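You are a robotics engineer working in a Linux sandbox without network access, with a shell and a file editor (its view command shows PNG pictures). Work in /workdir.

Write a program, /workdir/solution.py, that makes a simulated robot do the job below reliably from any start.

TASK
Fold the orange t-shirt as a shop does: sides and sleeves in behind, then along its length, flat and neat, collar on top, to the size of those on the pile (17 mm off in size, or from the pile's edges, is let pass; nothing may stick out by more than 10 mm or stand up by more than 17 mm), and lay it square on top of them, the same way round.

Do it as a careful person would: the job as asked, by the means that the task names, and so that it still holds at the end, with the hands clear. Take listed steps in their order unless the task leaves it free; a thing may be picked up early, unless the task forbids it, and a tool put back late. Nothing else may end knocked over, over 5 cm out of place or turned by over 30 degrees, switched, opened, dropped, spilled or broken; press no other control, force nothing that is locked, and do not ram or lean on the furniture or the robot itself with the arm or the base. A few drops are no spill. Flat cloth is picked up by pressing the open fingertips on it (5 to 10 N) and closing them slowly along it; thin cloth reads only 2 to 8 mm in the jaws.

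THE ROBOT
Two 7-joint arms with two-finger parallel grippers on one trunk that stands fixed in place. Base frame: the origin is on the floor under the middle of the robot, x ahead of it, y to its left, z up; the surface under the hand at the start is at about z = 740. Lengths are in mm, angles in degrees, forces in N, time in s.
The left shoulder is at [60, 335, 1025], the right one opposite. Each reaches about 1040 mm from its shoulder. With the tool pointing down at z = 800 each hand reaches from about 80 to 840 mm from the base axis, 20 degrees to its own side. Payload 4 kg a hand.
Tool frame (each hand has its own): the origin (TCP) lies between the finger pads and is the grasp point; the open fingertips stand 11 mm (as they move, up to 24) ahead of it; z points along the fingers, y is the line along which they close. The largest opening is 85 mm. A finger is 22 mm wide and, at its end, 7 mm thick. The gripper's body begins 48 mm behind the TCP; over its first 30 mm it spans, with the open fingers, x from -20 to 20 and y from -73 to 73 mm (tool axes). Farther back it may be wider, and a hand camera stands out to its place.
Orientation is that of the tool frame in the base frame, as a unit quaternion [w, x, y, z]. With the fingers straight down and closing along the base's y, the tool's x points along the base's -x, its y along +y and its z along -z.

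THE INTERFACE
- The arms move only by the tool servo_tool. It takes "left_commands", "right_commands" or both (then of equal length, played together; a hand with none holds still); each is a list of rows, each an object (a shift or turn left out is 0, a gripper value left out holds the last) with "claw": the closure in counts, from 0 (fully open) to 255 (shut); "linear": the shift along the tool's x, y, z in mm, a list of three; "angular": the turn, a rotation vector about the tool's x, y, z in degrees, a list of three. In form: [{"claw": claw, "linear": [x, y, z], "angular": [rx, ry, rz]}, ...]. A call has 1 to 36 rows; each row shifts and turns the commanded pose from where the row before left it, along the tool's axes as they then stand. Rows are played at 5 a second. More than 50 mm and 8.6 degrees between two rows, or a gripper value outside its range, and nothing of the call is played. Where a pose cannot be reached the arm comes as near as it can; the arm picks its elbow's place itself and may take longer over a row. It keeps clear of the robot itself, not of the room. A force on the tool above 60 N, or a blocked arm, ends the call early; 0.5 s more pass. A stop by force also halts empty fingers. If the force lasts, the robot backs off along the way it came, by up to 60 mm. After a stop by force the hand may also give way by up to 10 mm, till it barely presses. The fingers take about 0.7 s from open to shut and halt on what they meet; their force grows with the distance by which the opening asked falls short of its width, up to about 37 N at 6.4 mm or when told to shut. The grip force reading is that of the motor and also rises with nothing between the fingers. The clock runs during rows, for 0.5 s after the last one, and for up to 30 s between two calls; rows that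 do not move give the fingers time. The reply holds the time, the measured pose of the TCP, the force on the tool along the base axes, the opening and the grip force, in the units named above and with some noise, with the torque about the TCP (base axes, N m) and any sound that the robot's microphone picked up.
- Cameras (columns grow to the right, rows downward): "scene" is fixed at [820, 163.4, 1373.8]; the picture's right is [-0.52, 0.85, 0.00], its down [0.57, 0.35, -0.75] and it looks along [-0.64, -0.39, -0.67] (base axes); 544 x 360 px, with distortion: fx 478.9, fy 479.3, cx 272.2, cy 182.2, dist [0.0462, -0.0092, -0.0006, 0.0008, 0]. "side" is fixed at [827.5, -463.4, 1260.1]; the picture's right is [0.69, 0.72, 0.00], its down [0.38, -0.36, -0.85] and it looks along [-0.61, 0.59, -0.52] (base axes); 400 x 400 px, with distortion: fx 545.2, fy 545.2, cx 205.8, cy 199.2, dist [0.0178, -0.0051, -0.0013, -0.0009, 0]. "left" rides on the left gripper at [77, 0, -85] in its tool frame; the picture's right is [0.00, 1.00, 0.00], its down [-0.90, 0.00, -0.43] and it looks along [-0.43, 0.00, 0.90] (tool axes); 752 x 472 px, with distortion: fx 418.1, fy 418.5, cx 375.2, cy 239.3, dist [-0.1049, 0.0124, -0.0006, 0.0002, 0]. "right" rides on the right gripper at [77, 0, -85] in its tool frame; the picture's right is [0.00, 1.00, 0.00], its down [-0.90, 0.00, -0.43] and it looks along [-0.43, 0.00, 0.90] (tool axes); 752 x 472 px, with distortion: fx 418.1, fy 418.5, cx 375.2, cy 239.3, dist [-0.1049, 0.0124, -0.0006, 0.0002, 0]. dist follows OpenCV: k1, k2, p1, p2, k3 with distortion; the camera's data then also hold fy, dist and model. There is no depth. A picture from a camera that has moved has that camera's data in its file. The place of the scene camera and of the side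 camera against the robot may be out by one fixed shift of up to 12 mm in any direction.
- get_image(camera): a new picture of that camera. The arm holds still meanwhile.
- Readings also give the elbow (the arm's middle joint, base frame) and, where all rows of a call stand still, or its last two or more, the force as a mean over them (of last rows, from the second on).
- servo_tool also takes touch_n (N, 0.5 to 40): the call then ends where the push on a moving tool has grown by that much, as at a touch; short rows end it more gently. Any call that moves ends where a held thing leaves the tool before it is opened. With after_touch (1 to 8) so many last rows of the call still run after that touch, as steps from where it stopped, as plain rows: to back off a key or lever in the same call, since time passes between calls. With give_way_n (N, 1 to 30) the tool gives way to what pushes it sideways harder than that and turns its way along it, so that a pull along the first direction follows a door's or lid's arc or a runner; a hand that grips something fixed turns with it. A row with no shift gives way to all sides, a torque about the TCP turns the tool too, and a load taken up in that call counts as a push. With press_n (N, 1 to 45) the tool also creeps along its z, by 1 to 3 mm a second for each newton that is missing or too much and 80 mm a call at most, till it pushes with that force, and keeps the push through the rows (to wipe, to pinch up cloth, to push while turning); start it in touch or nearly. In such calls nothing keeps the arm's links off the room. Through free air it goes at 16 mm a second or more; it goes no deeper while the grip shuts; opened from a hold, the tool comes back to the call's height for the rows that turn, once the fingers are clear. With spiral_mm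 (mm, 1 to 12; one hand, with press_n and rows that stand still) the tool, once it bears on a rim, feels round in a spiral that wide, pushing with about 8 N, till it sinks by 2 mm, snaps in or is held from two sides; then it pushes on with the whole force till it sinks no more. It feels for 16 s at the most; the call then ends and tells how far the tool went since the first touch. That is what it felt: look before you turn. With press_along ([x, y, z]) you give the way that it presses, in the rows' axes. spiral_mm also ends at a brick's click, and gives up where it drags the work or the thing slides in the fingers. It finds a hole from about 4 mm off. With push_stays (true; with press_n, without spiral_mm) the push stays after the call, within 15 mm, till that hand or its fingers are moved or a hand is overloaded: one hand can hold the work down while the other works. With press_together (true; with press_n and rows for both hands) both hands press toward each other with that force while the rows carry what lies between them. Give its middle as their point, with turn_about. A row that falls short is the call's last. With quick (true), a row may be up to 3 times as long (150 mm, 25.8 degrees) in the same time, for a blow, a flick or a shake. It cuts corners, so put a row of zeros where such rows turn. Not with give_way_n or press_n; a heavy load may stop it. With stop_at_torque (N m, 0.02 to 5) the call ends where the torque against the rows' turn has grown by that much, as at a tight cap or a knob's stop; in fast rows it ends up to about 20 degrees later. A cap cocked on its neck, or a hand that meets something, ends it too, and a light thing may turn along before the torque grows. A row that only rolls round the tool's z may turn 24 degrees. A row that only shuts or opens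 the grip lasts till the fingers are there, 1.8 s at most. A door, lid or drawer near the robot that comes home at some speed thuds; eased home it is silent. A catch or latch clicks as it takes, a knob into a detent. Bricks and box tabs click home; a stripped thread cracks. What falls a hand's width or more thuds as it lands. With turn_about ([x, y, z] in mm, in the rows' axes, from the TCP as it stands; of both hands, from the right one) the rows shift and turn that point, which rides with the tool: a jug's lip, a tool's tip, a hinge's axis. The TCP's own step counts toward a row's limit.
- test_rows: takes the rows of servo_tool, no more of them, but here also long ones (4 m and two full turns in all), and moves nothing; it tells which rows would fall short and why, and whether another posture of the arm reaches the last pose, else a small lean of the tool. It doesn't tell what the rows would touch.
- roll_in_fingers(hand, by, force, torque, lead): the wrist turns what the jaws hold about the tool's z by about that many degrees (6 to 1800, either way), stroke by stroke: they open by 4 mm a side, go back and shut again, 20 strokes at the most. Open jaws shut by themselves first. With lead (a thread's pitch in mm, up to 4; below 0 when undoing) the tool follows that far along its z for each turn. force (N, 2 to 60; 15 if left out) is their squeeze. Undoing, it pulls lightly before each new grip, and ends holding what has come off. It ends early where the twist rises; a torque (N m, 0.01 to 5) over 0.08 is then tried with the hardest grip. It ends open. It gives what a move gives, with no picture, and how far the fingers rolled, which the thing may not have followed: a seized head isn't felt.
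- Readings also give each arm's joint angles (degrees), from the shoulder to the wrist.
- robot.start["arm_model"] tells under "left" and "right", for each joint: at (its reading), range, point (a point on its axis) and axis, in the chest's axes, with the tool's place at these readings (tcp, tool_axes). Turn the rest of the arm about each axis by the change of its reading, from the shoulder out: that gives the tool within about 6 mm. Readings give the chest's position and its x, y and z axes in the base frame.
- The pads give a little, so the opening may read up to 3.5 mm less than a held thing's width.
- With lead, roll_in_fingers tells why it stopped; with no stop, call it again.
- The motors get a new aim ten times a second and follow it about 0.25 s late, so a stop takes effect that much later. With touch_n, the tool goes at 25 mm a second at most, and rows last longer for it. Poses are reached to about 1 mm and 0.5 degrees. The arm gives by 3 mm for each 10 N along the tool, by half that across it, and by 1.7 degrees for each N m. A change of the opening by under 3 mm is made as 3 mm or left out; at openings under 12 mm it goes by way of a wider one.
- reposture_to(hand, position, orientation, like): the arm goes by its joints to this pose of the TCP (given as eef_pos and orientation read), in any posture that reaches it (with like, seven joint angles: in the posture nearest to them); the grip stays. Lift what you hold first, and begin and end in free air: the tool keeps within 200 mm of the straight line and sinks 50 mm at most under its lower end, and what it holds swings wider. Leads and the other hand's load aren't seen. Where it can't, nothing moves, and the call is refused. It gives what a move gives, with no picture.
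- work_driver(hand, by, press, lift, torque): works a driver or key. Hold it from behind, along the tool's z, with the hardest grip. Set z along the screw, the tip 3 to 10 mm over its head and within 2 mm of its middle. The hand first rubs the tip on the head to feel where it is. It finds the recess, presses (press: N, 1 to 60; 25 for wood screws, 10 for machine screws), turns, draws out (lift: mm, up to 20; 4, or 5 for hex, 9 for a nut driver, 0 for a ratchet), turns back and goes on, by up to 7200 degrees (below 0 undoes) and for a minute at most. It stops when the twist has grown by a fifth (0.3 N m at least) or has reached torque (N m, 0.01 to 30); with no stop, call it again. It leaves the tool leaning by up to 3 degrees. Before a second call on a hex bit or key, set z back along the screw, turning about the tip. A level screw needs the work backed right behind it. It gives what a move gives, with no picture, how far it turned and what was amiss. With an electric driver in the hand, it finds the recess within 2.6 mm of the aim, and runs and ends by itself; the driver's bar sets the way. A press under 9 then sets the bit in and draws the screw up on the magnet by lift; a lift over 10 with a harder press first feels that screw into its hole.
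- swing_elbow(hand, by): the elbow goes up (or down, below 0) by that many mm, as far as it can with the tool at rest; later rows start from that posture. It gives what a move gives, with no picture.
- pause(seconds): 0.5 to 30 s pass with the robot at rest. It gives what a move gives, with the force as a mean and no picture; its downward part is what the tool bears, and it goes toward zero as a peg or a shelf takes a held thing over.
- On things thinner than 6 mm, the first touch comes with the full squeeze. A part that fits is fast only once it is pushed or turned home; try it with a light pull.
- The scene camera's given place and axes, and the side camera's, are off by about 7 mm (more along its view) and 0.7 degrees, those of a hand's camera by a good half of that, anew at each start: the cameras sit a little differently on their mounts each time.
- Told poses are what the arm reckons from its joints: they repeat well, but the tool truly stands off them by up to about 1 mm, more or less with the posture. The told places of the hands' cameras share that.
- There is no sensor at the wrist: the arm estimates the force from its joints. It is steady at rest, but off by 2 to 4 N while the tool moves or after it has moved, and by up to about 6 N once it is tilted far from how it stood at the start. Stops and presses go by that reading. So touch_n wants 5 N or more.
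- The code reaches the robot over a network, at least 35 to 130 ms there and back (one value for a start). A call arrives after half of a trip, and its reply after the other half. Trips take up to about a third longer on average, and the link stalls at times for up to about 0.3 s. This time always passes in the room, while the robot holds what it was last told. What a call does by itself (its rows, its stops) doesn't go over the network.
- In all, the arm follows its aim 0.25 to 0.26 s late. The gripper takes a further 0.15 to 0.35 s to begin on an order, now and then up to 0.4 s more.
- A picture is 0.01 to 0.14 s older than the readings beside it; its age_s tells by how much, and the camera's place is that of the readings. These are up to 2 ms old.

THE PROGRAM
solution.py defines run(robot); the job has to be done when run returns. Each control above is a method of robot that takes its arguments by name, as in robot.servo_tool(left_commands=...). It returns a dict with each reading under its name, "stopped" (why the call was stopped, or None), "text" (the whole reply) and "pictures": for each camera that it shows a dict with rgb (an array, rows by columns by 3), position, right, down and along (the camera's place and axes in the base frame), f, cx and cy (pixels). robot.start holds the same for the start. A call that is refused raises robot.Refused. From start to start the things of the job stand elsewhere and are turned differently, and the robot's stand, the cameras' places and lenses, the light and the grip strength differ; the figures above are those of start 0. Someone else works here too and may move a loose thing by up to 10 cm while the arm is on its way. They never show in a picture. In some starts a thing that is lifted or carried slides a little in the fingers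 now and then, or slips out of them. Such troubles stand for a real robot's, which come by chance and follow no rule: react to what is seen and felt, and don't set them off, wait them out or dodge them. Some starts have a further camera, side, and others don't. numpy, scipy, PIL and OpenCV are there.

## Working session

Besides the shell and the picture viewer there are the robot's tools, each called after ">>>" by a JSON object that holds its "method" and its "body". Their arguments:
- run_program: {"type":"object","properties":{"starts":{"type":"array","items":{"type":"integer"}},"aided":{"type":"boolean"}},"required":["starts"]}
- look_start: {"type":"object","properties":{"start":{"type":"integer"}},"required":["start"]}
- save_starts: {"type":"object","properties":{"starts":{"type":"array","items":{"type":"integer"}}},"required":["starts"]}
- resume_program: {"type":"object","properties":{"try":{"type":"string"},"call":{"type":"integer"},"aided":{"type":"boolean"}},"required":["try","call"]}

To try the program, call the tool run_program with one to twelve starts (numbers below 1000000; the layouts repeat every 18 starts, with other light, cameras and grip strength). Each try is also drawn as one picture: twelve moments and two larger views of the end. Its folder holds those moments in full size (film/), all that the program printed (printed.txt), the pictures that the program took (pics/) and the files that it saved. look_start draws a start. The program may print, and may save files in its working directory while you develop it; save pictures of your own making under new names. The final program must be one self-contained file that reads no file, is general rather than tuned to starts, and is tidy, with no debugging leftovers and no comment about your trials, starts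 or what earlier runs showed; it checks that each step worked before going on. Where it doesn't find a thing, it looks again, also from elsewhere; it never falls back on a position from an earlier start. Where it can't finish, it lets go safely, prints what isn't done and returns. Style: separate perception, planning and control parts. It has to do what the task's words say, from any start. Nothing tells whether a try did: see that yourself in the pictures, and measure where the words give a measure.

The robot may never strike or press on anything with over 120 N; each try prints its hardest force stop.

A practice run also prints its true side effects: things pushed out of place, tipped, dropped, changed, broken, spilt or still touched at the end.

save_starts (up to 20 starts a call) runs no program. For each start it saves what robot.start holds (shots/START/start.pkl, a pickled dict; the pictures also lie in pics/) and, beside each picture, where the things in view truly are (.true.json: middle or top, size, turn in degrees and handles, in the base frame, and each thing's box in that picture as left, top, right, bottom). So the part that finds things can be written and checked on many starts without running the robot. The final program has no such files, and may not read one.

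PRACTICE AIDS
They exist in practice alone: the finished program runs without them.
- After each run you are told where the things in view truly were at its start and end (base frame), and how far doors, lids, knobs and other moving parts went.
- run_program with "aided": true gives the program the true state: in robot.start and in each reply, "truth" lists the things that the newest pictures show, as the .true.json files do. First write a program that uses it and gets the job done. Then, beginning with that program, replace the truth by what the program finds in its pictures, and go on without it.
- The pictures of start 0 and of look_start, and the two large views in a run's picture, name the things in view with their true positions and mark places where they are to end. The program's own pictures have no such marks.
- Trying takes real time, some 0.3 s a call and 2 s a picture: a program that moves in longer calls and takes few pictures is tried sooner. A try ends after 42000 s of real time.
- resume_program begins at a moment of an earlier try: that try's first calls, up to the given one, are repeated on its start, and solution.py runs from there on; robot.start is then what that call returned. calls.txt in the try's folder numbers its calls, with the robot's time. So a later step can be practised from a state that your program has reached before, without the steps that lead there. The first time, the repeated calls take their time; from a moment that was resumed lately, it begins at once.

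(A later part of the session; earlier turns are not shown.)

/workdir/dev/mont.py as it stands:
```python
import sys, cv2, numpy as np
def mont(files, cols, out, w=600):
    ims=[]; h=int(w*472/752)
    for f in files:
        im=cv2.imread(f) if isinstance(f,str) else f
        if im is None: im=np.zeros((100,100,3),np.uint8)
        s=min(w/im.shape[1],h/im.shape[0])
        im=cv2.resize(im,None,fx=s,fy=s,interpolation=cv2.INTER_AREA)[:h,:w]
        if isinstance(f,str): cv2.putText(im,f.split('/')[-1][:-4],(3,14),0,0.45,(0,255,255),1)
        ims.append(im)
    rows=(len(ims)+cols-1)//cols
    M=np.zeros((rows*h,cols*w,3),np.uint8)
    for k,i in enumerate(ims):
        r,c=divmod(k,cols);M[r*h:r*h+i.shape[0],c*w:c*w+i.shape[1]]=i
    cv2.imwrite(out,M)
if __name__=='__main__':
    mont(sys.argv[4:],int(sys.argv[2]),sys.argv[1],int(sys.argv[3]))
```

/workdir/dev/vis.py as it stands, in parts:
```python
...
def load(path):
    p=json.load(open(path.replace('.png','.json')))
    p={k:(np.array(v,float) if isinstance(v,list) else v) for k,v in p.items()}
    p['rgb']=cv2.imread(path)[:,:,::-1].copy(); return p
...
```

View /workdir/view/a.png

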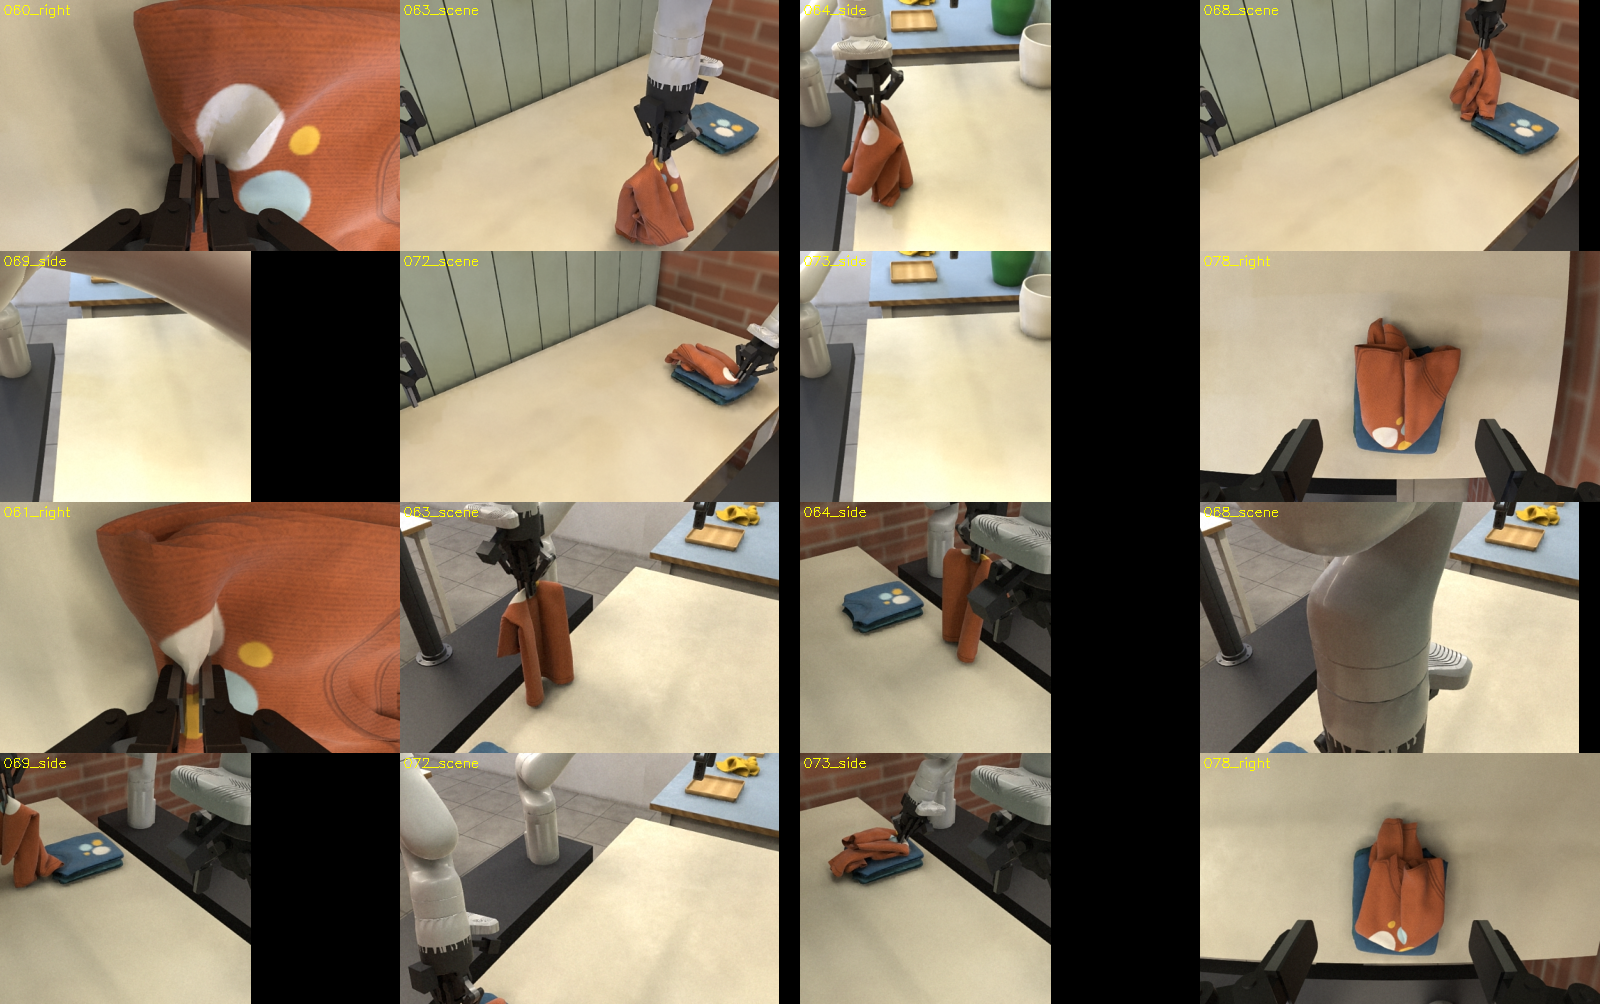

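View /workdir/view/b.png

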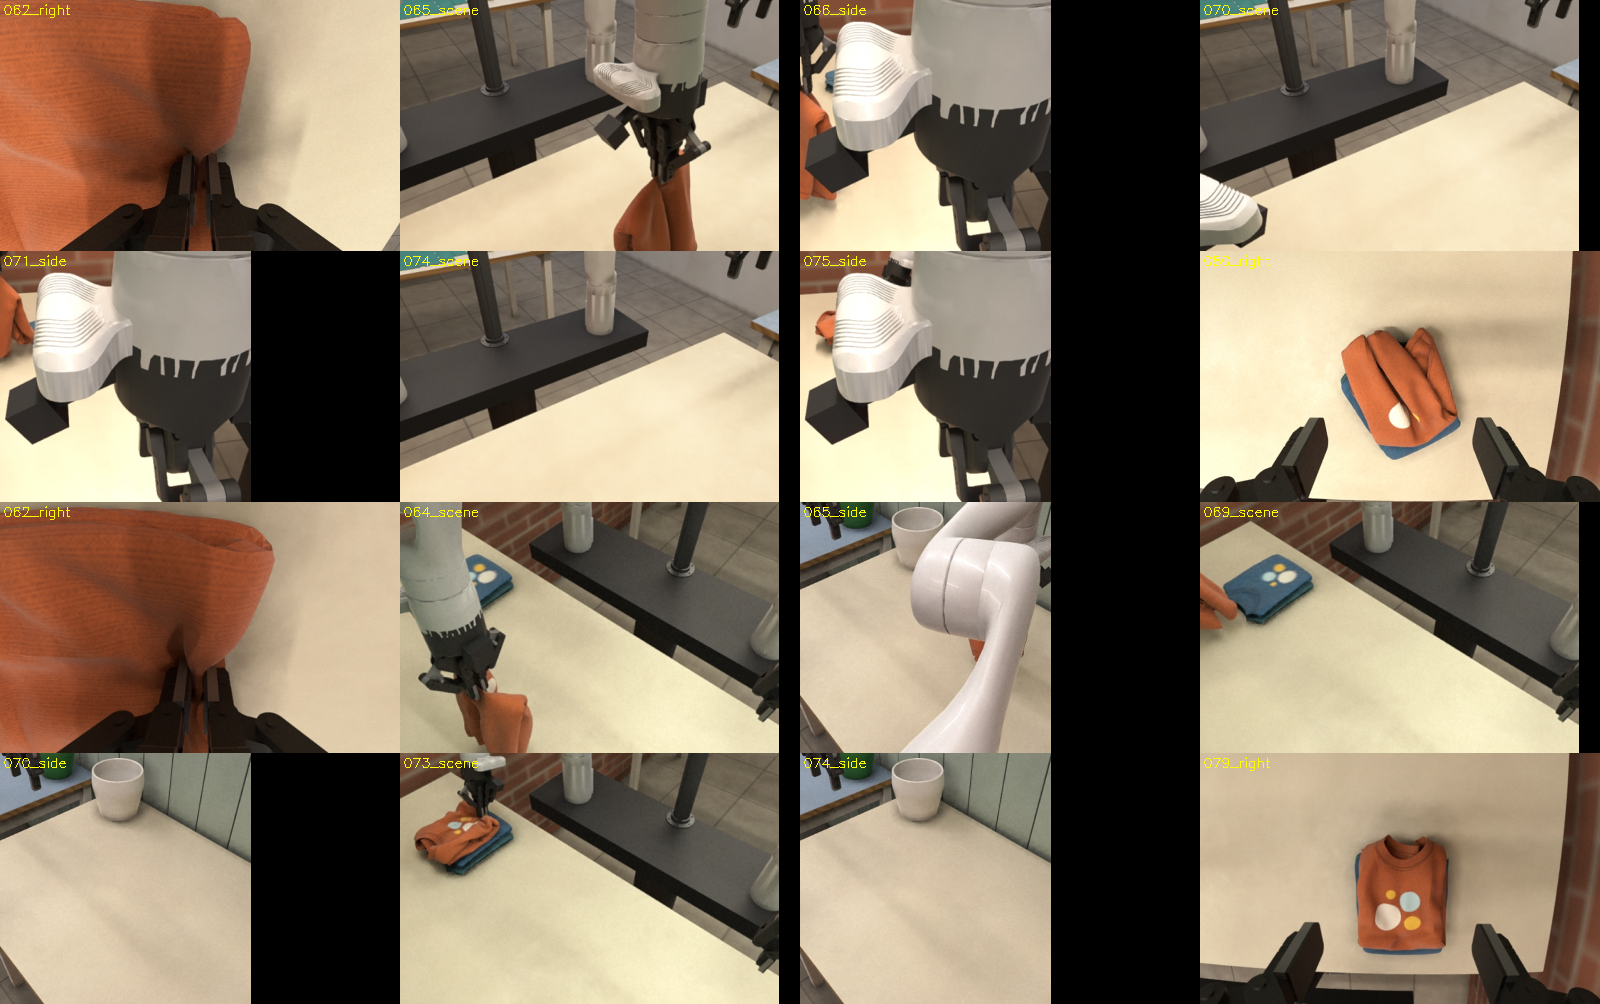

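```bash
cd /workdir; R=runs/005_start; python3 - <<'E'
import sys; sys.path.insert(0,'dev')
from mont import mont
import cv2, numpy as np
def crop(f):
    im=cv2.imread(f); b,g,r=np.moveaxis(im.astype(float),2,0); m=((r>1.65*g+3)&(g>b*1.15)).astype(np.uint8); m=cv2.morphologyEx(m,cv2.MORPH_OPEN,np.ones((5,5),np.uint8))
    n,l,s,c=cv2.connectedComponentsWithStats(m)
    if n<2: return im
    k=1+np.argmax(s[1:,4]); x,y=c[k].astype(int); w=max(s[k,2]*0.75,s[k,3]*1.1); 
    x0=int(max(0,x-w)); y0=int(max(0,y-w*0.63)); im=cv2.resize(im[y0:y0+int(w*1.26),x0:x0+int(2*w)],(530,333),interpolation=cv2.INTER_CUBIC); cv2.putText(im,f[10:-4],(3,14),0,0.45,(0,255,255),1); return im
R='runs/005_start'
mont([crop(R+f+'.png') for f in ['11/pics/054_scene','11/pics/055_side','3/pics/054_scene','3/pics/055_side','7/pics/055_scene','7/pics/056_side','11/pics/069_right','6/pics/080_scene','6/pics/079_right']],3,'view/a.png',530)
E
for s in 11 3 7 0 10 6; do echo $s; grep TRUTH runs/005_start$s/log.txt | grep -o "'top_z': [0-9.]*" | uniq | cut -d' ' -f2| tr '\n' ' '; echo; done; grep TRUTH runs/005_start6/log.txt | tail -1;  grep TRUTH runs/005_start11/log.txt | sed -n 14p
```

```text
11
749.0 759.0 761.0 763.0 923.0 779.0 783.0 992.0 981.0 853.0 848.0 
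3
748.0 758.0 760.0 761.0 912.0 775.0 779.0 993.0 980.0 860.0 842.0 
7
748.0 763.0 759.0 761.0 760.0 913.0 779.0 790.0 1011.0 999.0 847.0 844.0 
0
749.0 760.0 758.0 764.0 898.0 789.0 790.0 
10
748.0 759.0 761.0 763.0 769.0 924.0 777.0 779.0 997.0 994.0 834.0 832.0 
6
748.0 761.0 760.0 765.0 764.0 917.0 776.0 783.0 1002.0 994.0 833.0 832.0 
      TRUTH {'centre': [447.0, -430.0, 799.0], 'corners': [[362.0, -351.0, 803.0], [363.0, -517.0, 803.0], [552.0, -505.0, 792.0], [545.0, -356.0, 785.0]], 'top_z': 832.0, 'own_corners': [[549.0, -388.0, 789.0], [545.0, -479.0, 786.0], [465.0, -362.0, 807.0], [470.0, -493.0, 799.0]], 'lies_open': 0.24, 'neck': [553.0, -449.0, 812.0]}
      TRUTH {'centre': [416.0, 6.0, 753.0], 'corners': [[295.0, 101.0, 743.0], [296.0, -84.0, 752.0], [499.0, -88.0, 750.0], [507.0, 97.0, 750.0]], 'top_z': 779.0, 'own_corners': [[302.0, -22.0, 756.0], [298.0, 42.0, 753.0], [448.0, 49.0, 749.0], [407.0, 47.0, 753.0]], 'lies_open': 0.28, 'neck': [319.0, 1.0, 746.0]}
```

View /workdir/view/a.png

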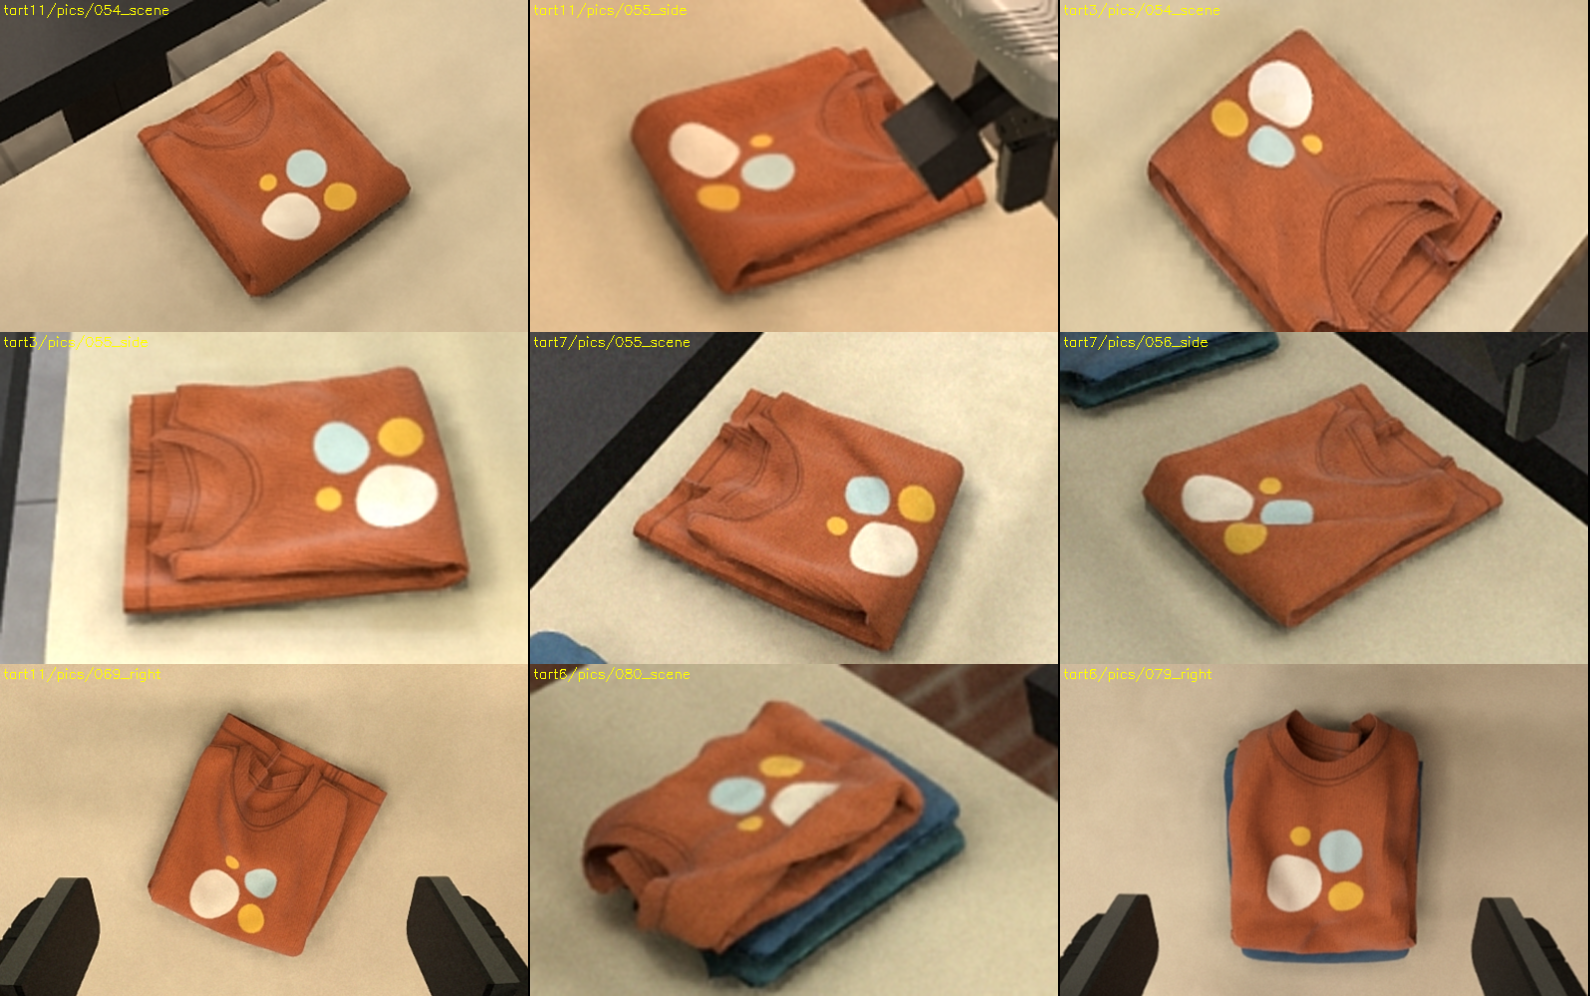

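```bash
cd /workdir; python3 - <<'E'
import sys; sys.path.insert(0,'dev')
from mont import mont
import cv2, numpy as np
def crop(f):
    im=cv2.imread(f)[150:472,150:600].copy(); cv2.putText(im,f[10:-4],(3,14),0,0.55,(0,255,255),1); return im
R='runs/005_start'
mont([crop(R+f+'.png') for f in ['11/pics/043_left','11/pics/044_right','7/pics/043_left','7/pics/044_right','0/pics/044_left','0/pics/045_right','3/pics/043_left','3/pics/044_right','11/pics/019_left','11/pics/020_right','0/pics/020_left','0/pics/021_right']],4,'view/a.png',400)
E
for s in 7 0 10; do echo $s; grep -A2 "pinch t=\|fold t=" runs/005_start$s/log.txt | grep -v "^--" | cut -c1-110 | sed 's/yaw.*F/F/' | head -21 | tail -15; done
```

```text
7
[25] pinch t=43.0 real=490 stop=None
      left [576.  280.1 742.1] F [-1.4, 1.9, 7.2] w 2.5 g 40.2 [-19, 57, -45, 90, 48,
      right [273.2 196.6 742. ] F [-1.4, 3.7, 6.9] w 2.1 g 39.1 [65, 52, -6, 79, 7, 
[26] fold t=46.0 real=580 stop=None
      left [573.   14.2 760.2] F [-1.7, 0.7, -0.2] w 2.5 g 40.2 [30, 71, -35, 45, 4
      right [271.   99.9 755.7] F [1.8, 0.6, 1.3] w 2.1 g 39.4 [42, 40, -19, 120, 
[34] pinch t=61.4 real=744 stop=None
      left [653.  118.1 744.6] F [1.3, -0.4, 6.8] w 2.1 g 35.3 [4, 61, -27, 66, 22, 5
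      right [657.8  -6.6 744.1] F [2.4, -0.4, 6.0] w 0.0 g 37.4 [28, 64, 5, 52, -11,
[37] fold t=64.5 real=807 stop=None
      left [423.  120.6 890.6] F [-0.1, -0.8, 0.9] w 2.1 g 35.6 [4, 20, -32, 114, 16,
      right [428.8  -7.2 888.7] F [-0.2, -0.3, 0.5] w 0.0 g 37.0 [48, 25, 9, 102, -4
[41] fold t=67.0 real=881 stop=None
      left [296.7 118.7 763.1] F [0.8, -1.1, 0.2] w 2.1 g 35.3 [79, 31, 27, 140, 30
      right [300.9  -5.3 763.8] F [-0.6, 1.5, 1.1] w 0.0 g 36.8 [91, 36, 31, 133, 
0
[25] pinch t=41.1 real=373 stop=None
      left [ 252.5 -148.9  741.9] F [0.3, 0.5, 6.3] w 0.0 g 29.7 [66, 47, -3, 92, 3, 
      right [ 553.6 -234.6  741.9] F [-1.5, -2.7, 7.2] w 3.1 g 6.2 [-19, 60, -54, 93, 
[26] fold t=44.2 real=455 stop=None
      left [251.6 -54.8 756. ] F [-2.3, 1.5, -0.5] w 0.0 g 29.7 [37, 38, -22, 129, -1
      right [551.8  33.8 759.1] F [-1.1, -0.4, -0.6] w 2.9 g 4.6 [34, 75, -42, 38, 5
[34] pinch t=61.5 real=658 stop=None
      left [637.1  56.7 744.6] F [-0.9, 2.7, 6.2] w 1.9 g 36.6 [16, 59, -13, 65, 7, 5
      right [632.6 -72.9 743.8] F [-2.1, 0.0, 7.0] w 0.0 g 29.9 [6, 62, -33, 67, 28,
[37] fold t=64.8 real=738 stop=None
      left [408.1  58.2 888.5] F [-1.7, 2.7, -0.6] w 1.9 g 36.6 [28, 20, -14, 111, 9,
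      right [404.1 -73.4 887.1] F [-1.5, 0.2, -0.6] w 0.0 g 29.4 [8, 23, -38, 112, 2
[41] fold t=67.8 real=802 stop=None
      left [280.3  59.9 764.9] F [0.3, 2.5, -1.2] w 1.9 g 37.3 [94, 35, 35, 141, 20
      right [276.8 -70.4 763.9] F [-1.1, 0.1, 0.4] w 0.0 g 29.4 [94, 34, 34, 141, 
10
[25] pinch t=39.1 real=312 stop=None
      left [635.9 234.2 741.7] F [0.8, 3.9, 7.5] w 2.7 g 31.9 [-7, 59, -34, 74, 35, 5
      right [333.3 152.  741.9] F [0.5, 0.3, 6.3] w 0.0 g 26.1 [52, 52, -14, 83, 16,
[26] fold t=42.3 real=409 stop=None
      left [631.1 -41.1 759.3] F [0.5, 1.6, -1.4] w 2.7 g 32.0 [36, 76, -23, 27, 39, 
      right [331.6  41.8 755.1] F [0.4, -0.5, -1.3] w 0.0 g 25.9 [23, 41, -27, 121
[34] pinch t=56.2 real=562 stop=None
      left [328.1  80.3 744.8] F [-2.0, 0.4, 6.4] w 5.5 g 5.8 [27, 36, -15, 126, 14, 16
      right [332.3 -62.3 744.5] F [-1.4, -1.0, 6.9] w 3.5 g 31.8 [38, 35, -4, 123, -
[38] fold t=61.6 real=721 stop=None
      left [490.9  82.1 900.6] F [2.2, -0.4, 0.9] w 3.1 g 31.6 [11, 38, -21, 80, 3, 69,
      right [493.6 -61.5 902.4] F [-0.2, -0.7, -1.5] w 3.5 g 31.9 [27, 36, 2, 79, -1
[42] fold t=63.9 real=783 stop=None
      left [628.7  83.8 763.2] F [2.4, -1.2, 1.4] w 3.1 g 31.9 [14, 76, -16, 25, 2, 9
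      right [633.2 -57.6 763.5] F [-0.4, -0.4, -1.4] w 3.5 g 31.9 [19, 75, 2, 26, -1
```

View /workdir/view/a.png

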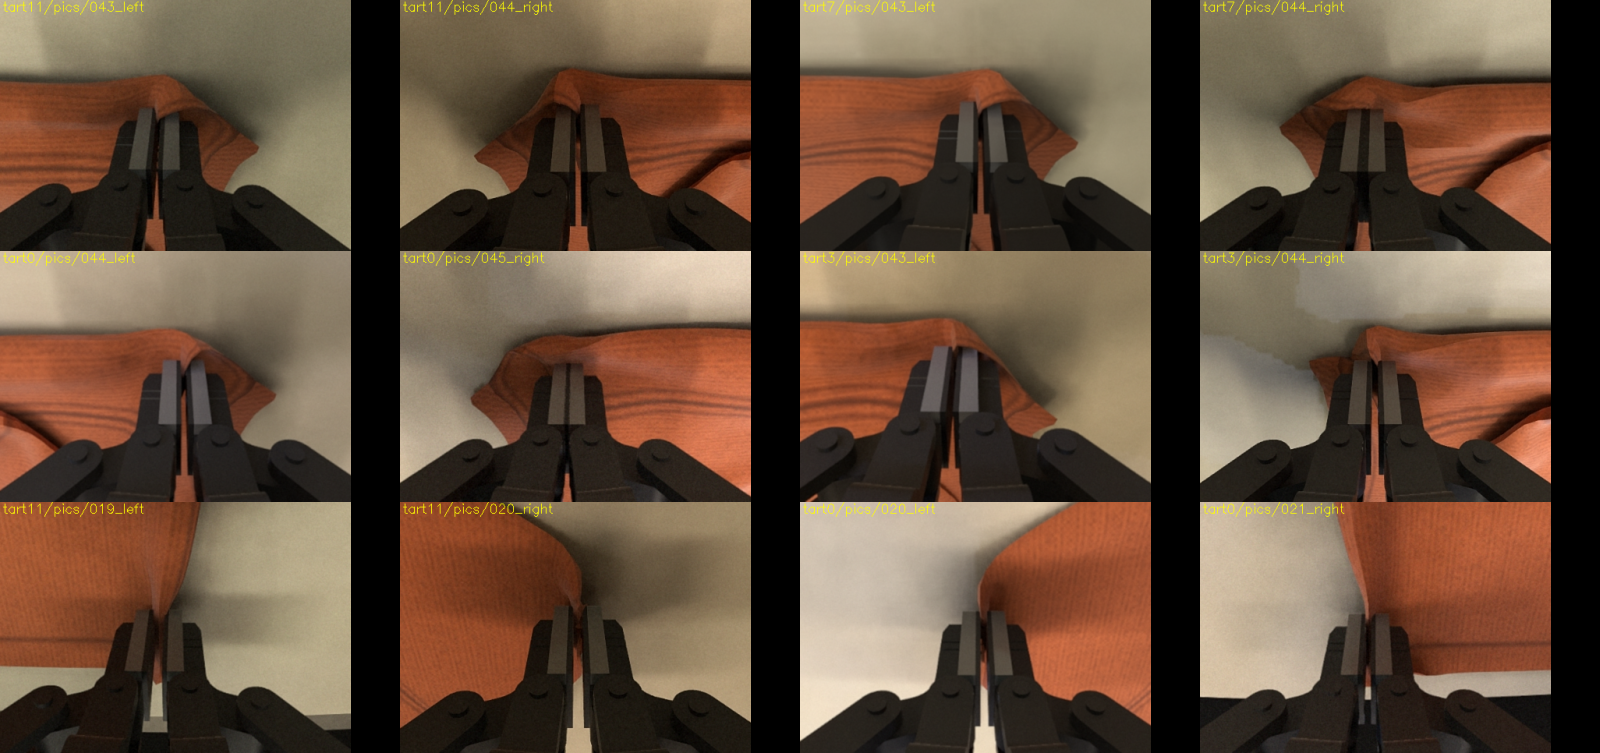

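```bash
cd /workdir; python3 - <<'E'
import pickle,json,glob,numpy as np
s=pickle.load(open('shots/0/start.pkl','rb'))
for h in ('left','right'):
    m=s['arm_model'][h]
    print(h,[ (j['range']) for j in (m['joints'] if 'joints' in m else m)])
for n in range(18):
    tr={t['name']:t for f in glob.glob(f'shots/{n}/pics/*.true.json') for t in json.load(open(f))['things']}
    s=pickle.load(open(f'shots/{n}/start.pkl','rb'))
    t=tr['folded blue t-shirt']; o=tr['orange t-shirt']; print(n,round(s['left_eef_pos'][0]),t['centre'][:2],t['yaw']+90,o['centre'][:2],'side' in s['pictures'])
E
```

```text
Traceback (most recent call last):
  File "<stdin>", line 5, in <module>
TypeError: string indices must be integers, not 'str'
```

```bash
cd /workdir; python3 - <<'E'
import pickle,json,glob,numpy as np
s=pickle.load(open('shots/0/start.pkl','rb'))
m=s['arm_model']['left']; print(str(m)[:900])
for n in range(18):
    tr={t['name']:t for f in glob.glob(f'shots/{n}/pics/*.true.json') for t in json.load(open(f))['things']}
    s=pickle.load(open(f'shots/{n}/start.pkl','rb'))
    t=tr['folded blue t-shirt']; o=tr['orange t-shirt']; print(n,round(s['left_eef_pos'][0]),t['centre'][:2],t['yaw']+90,o['centre'][:2],'side' in s['pictures'])
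E
```

```text
{'at': [3.7, 20.68, -34.84, 83.78, 11.85, 79.26, 141.13], 'range': [[-175.0, 175.0], [-126.0, 126.0], [-175.0, 175.0], [2.0, 145.0], [-175.0, 175.0], [-117.0, 117.0], [-175.0, 175.0]], 'point': [[60.0, 330.0, -128.4], [60.3, 335.4, 0.0], [134.9, 336.9, 196.8], [205.3, 327.1, 394.9], [360.7, 193.2, 357.3], [441.4, 127.6, 337.5], [441.2, 127.5, 170.1]], 'axis': [[0.0, 0.0, -1.0], [0.0645, 0.9979, 0.0], [0.3524, -0.0228, 0.9356], [0.5863, 0.7846, -0.2017], [0.7633, -0.6184, -0.1868], [0.6295, 0.777, 0.0], [-0.0004, 0.0002, -1.0]], 'slides': [False, False, False, False, False, False, False], 'tcp': [441.2, 127.5, 28.0], 'tool_axes': [[-1.0, 0.0025, 0.0004], [0.0025, 1.0, 0.0002], [-0.0004, 0.0002, -1.0]]}
0 441 [442.0, -524.0] -30.0 [488.0, -122.0] True
1 537 [451.0, -435.0] -27.0 [452.0, 63.0] True
2 481 [385.0, -452.0] 26.0 [502.0, 16.0] True
3 484 [403.0, -472.0] -5.0 [530.0, 60.0] True
4 471 [408.0, -445.0] -12.0 [484.0, -41.0] True
5 467 [484.0, -319.0] 1.0 [506.0, 164.0] True
6 466 [435.0, -431.0] 0.0 [526.0, 97.0] True
7 498 [357.0, -230.0] -5.0 [506.0, 168.0] True
8 492 [425.0, -360.0] -1.0 [515.0, 81.0] True
9 484 [493.0, -341.0] -4.0 [509.0, 61.0] True
10 495 [570.0, -417.0] 29.0 [548.0, 72.0] True
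11 434 [503.0, -468.0] -6.0 [528.0, 53.0] True
12 512 [410.0, -430.0] -27.0 [501.0, 66.0] True
13 512 [537.0, -482.0] 29.0 [527.0, 83.0] True
14 532 [414.0, -329.0] -3.0 [515.0, 131.0] True
15 441 [465.0, -445.0] 25.0 [518.0, -46.0] True
16 469 [545.0, -359.0] -22.0 [545.0, 121.0] True
17 479 [437.0, -347.0] -20.0 [536.0, 105.0] True
```

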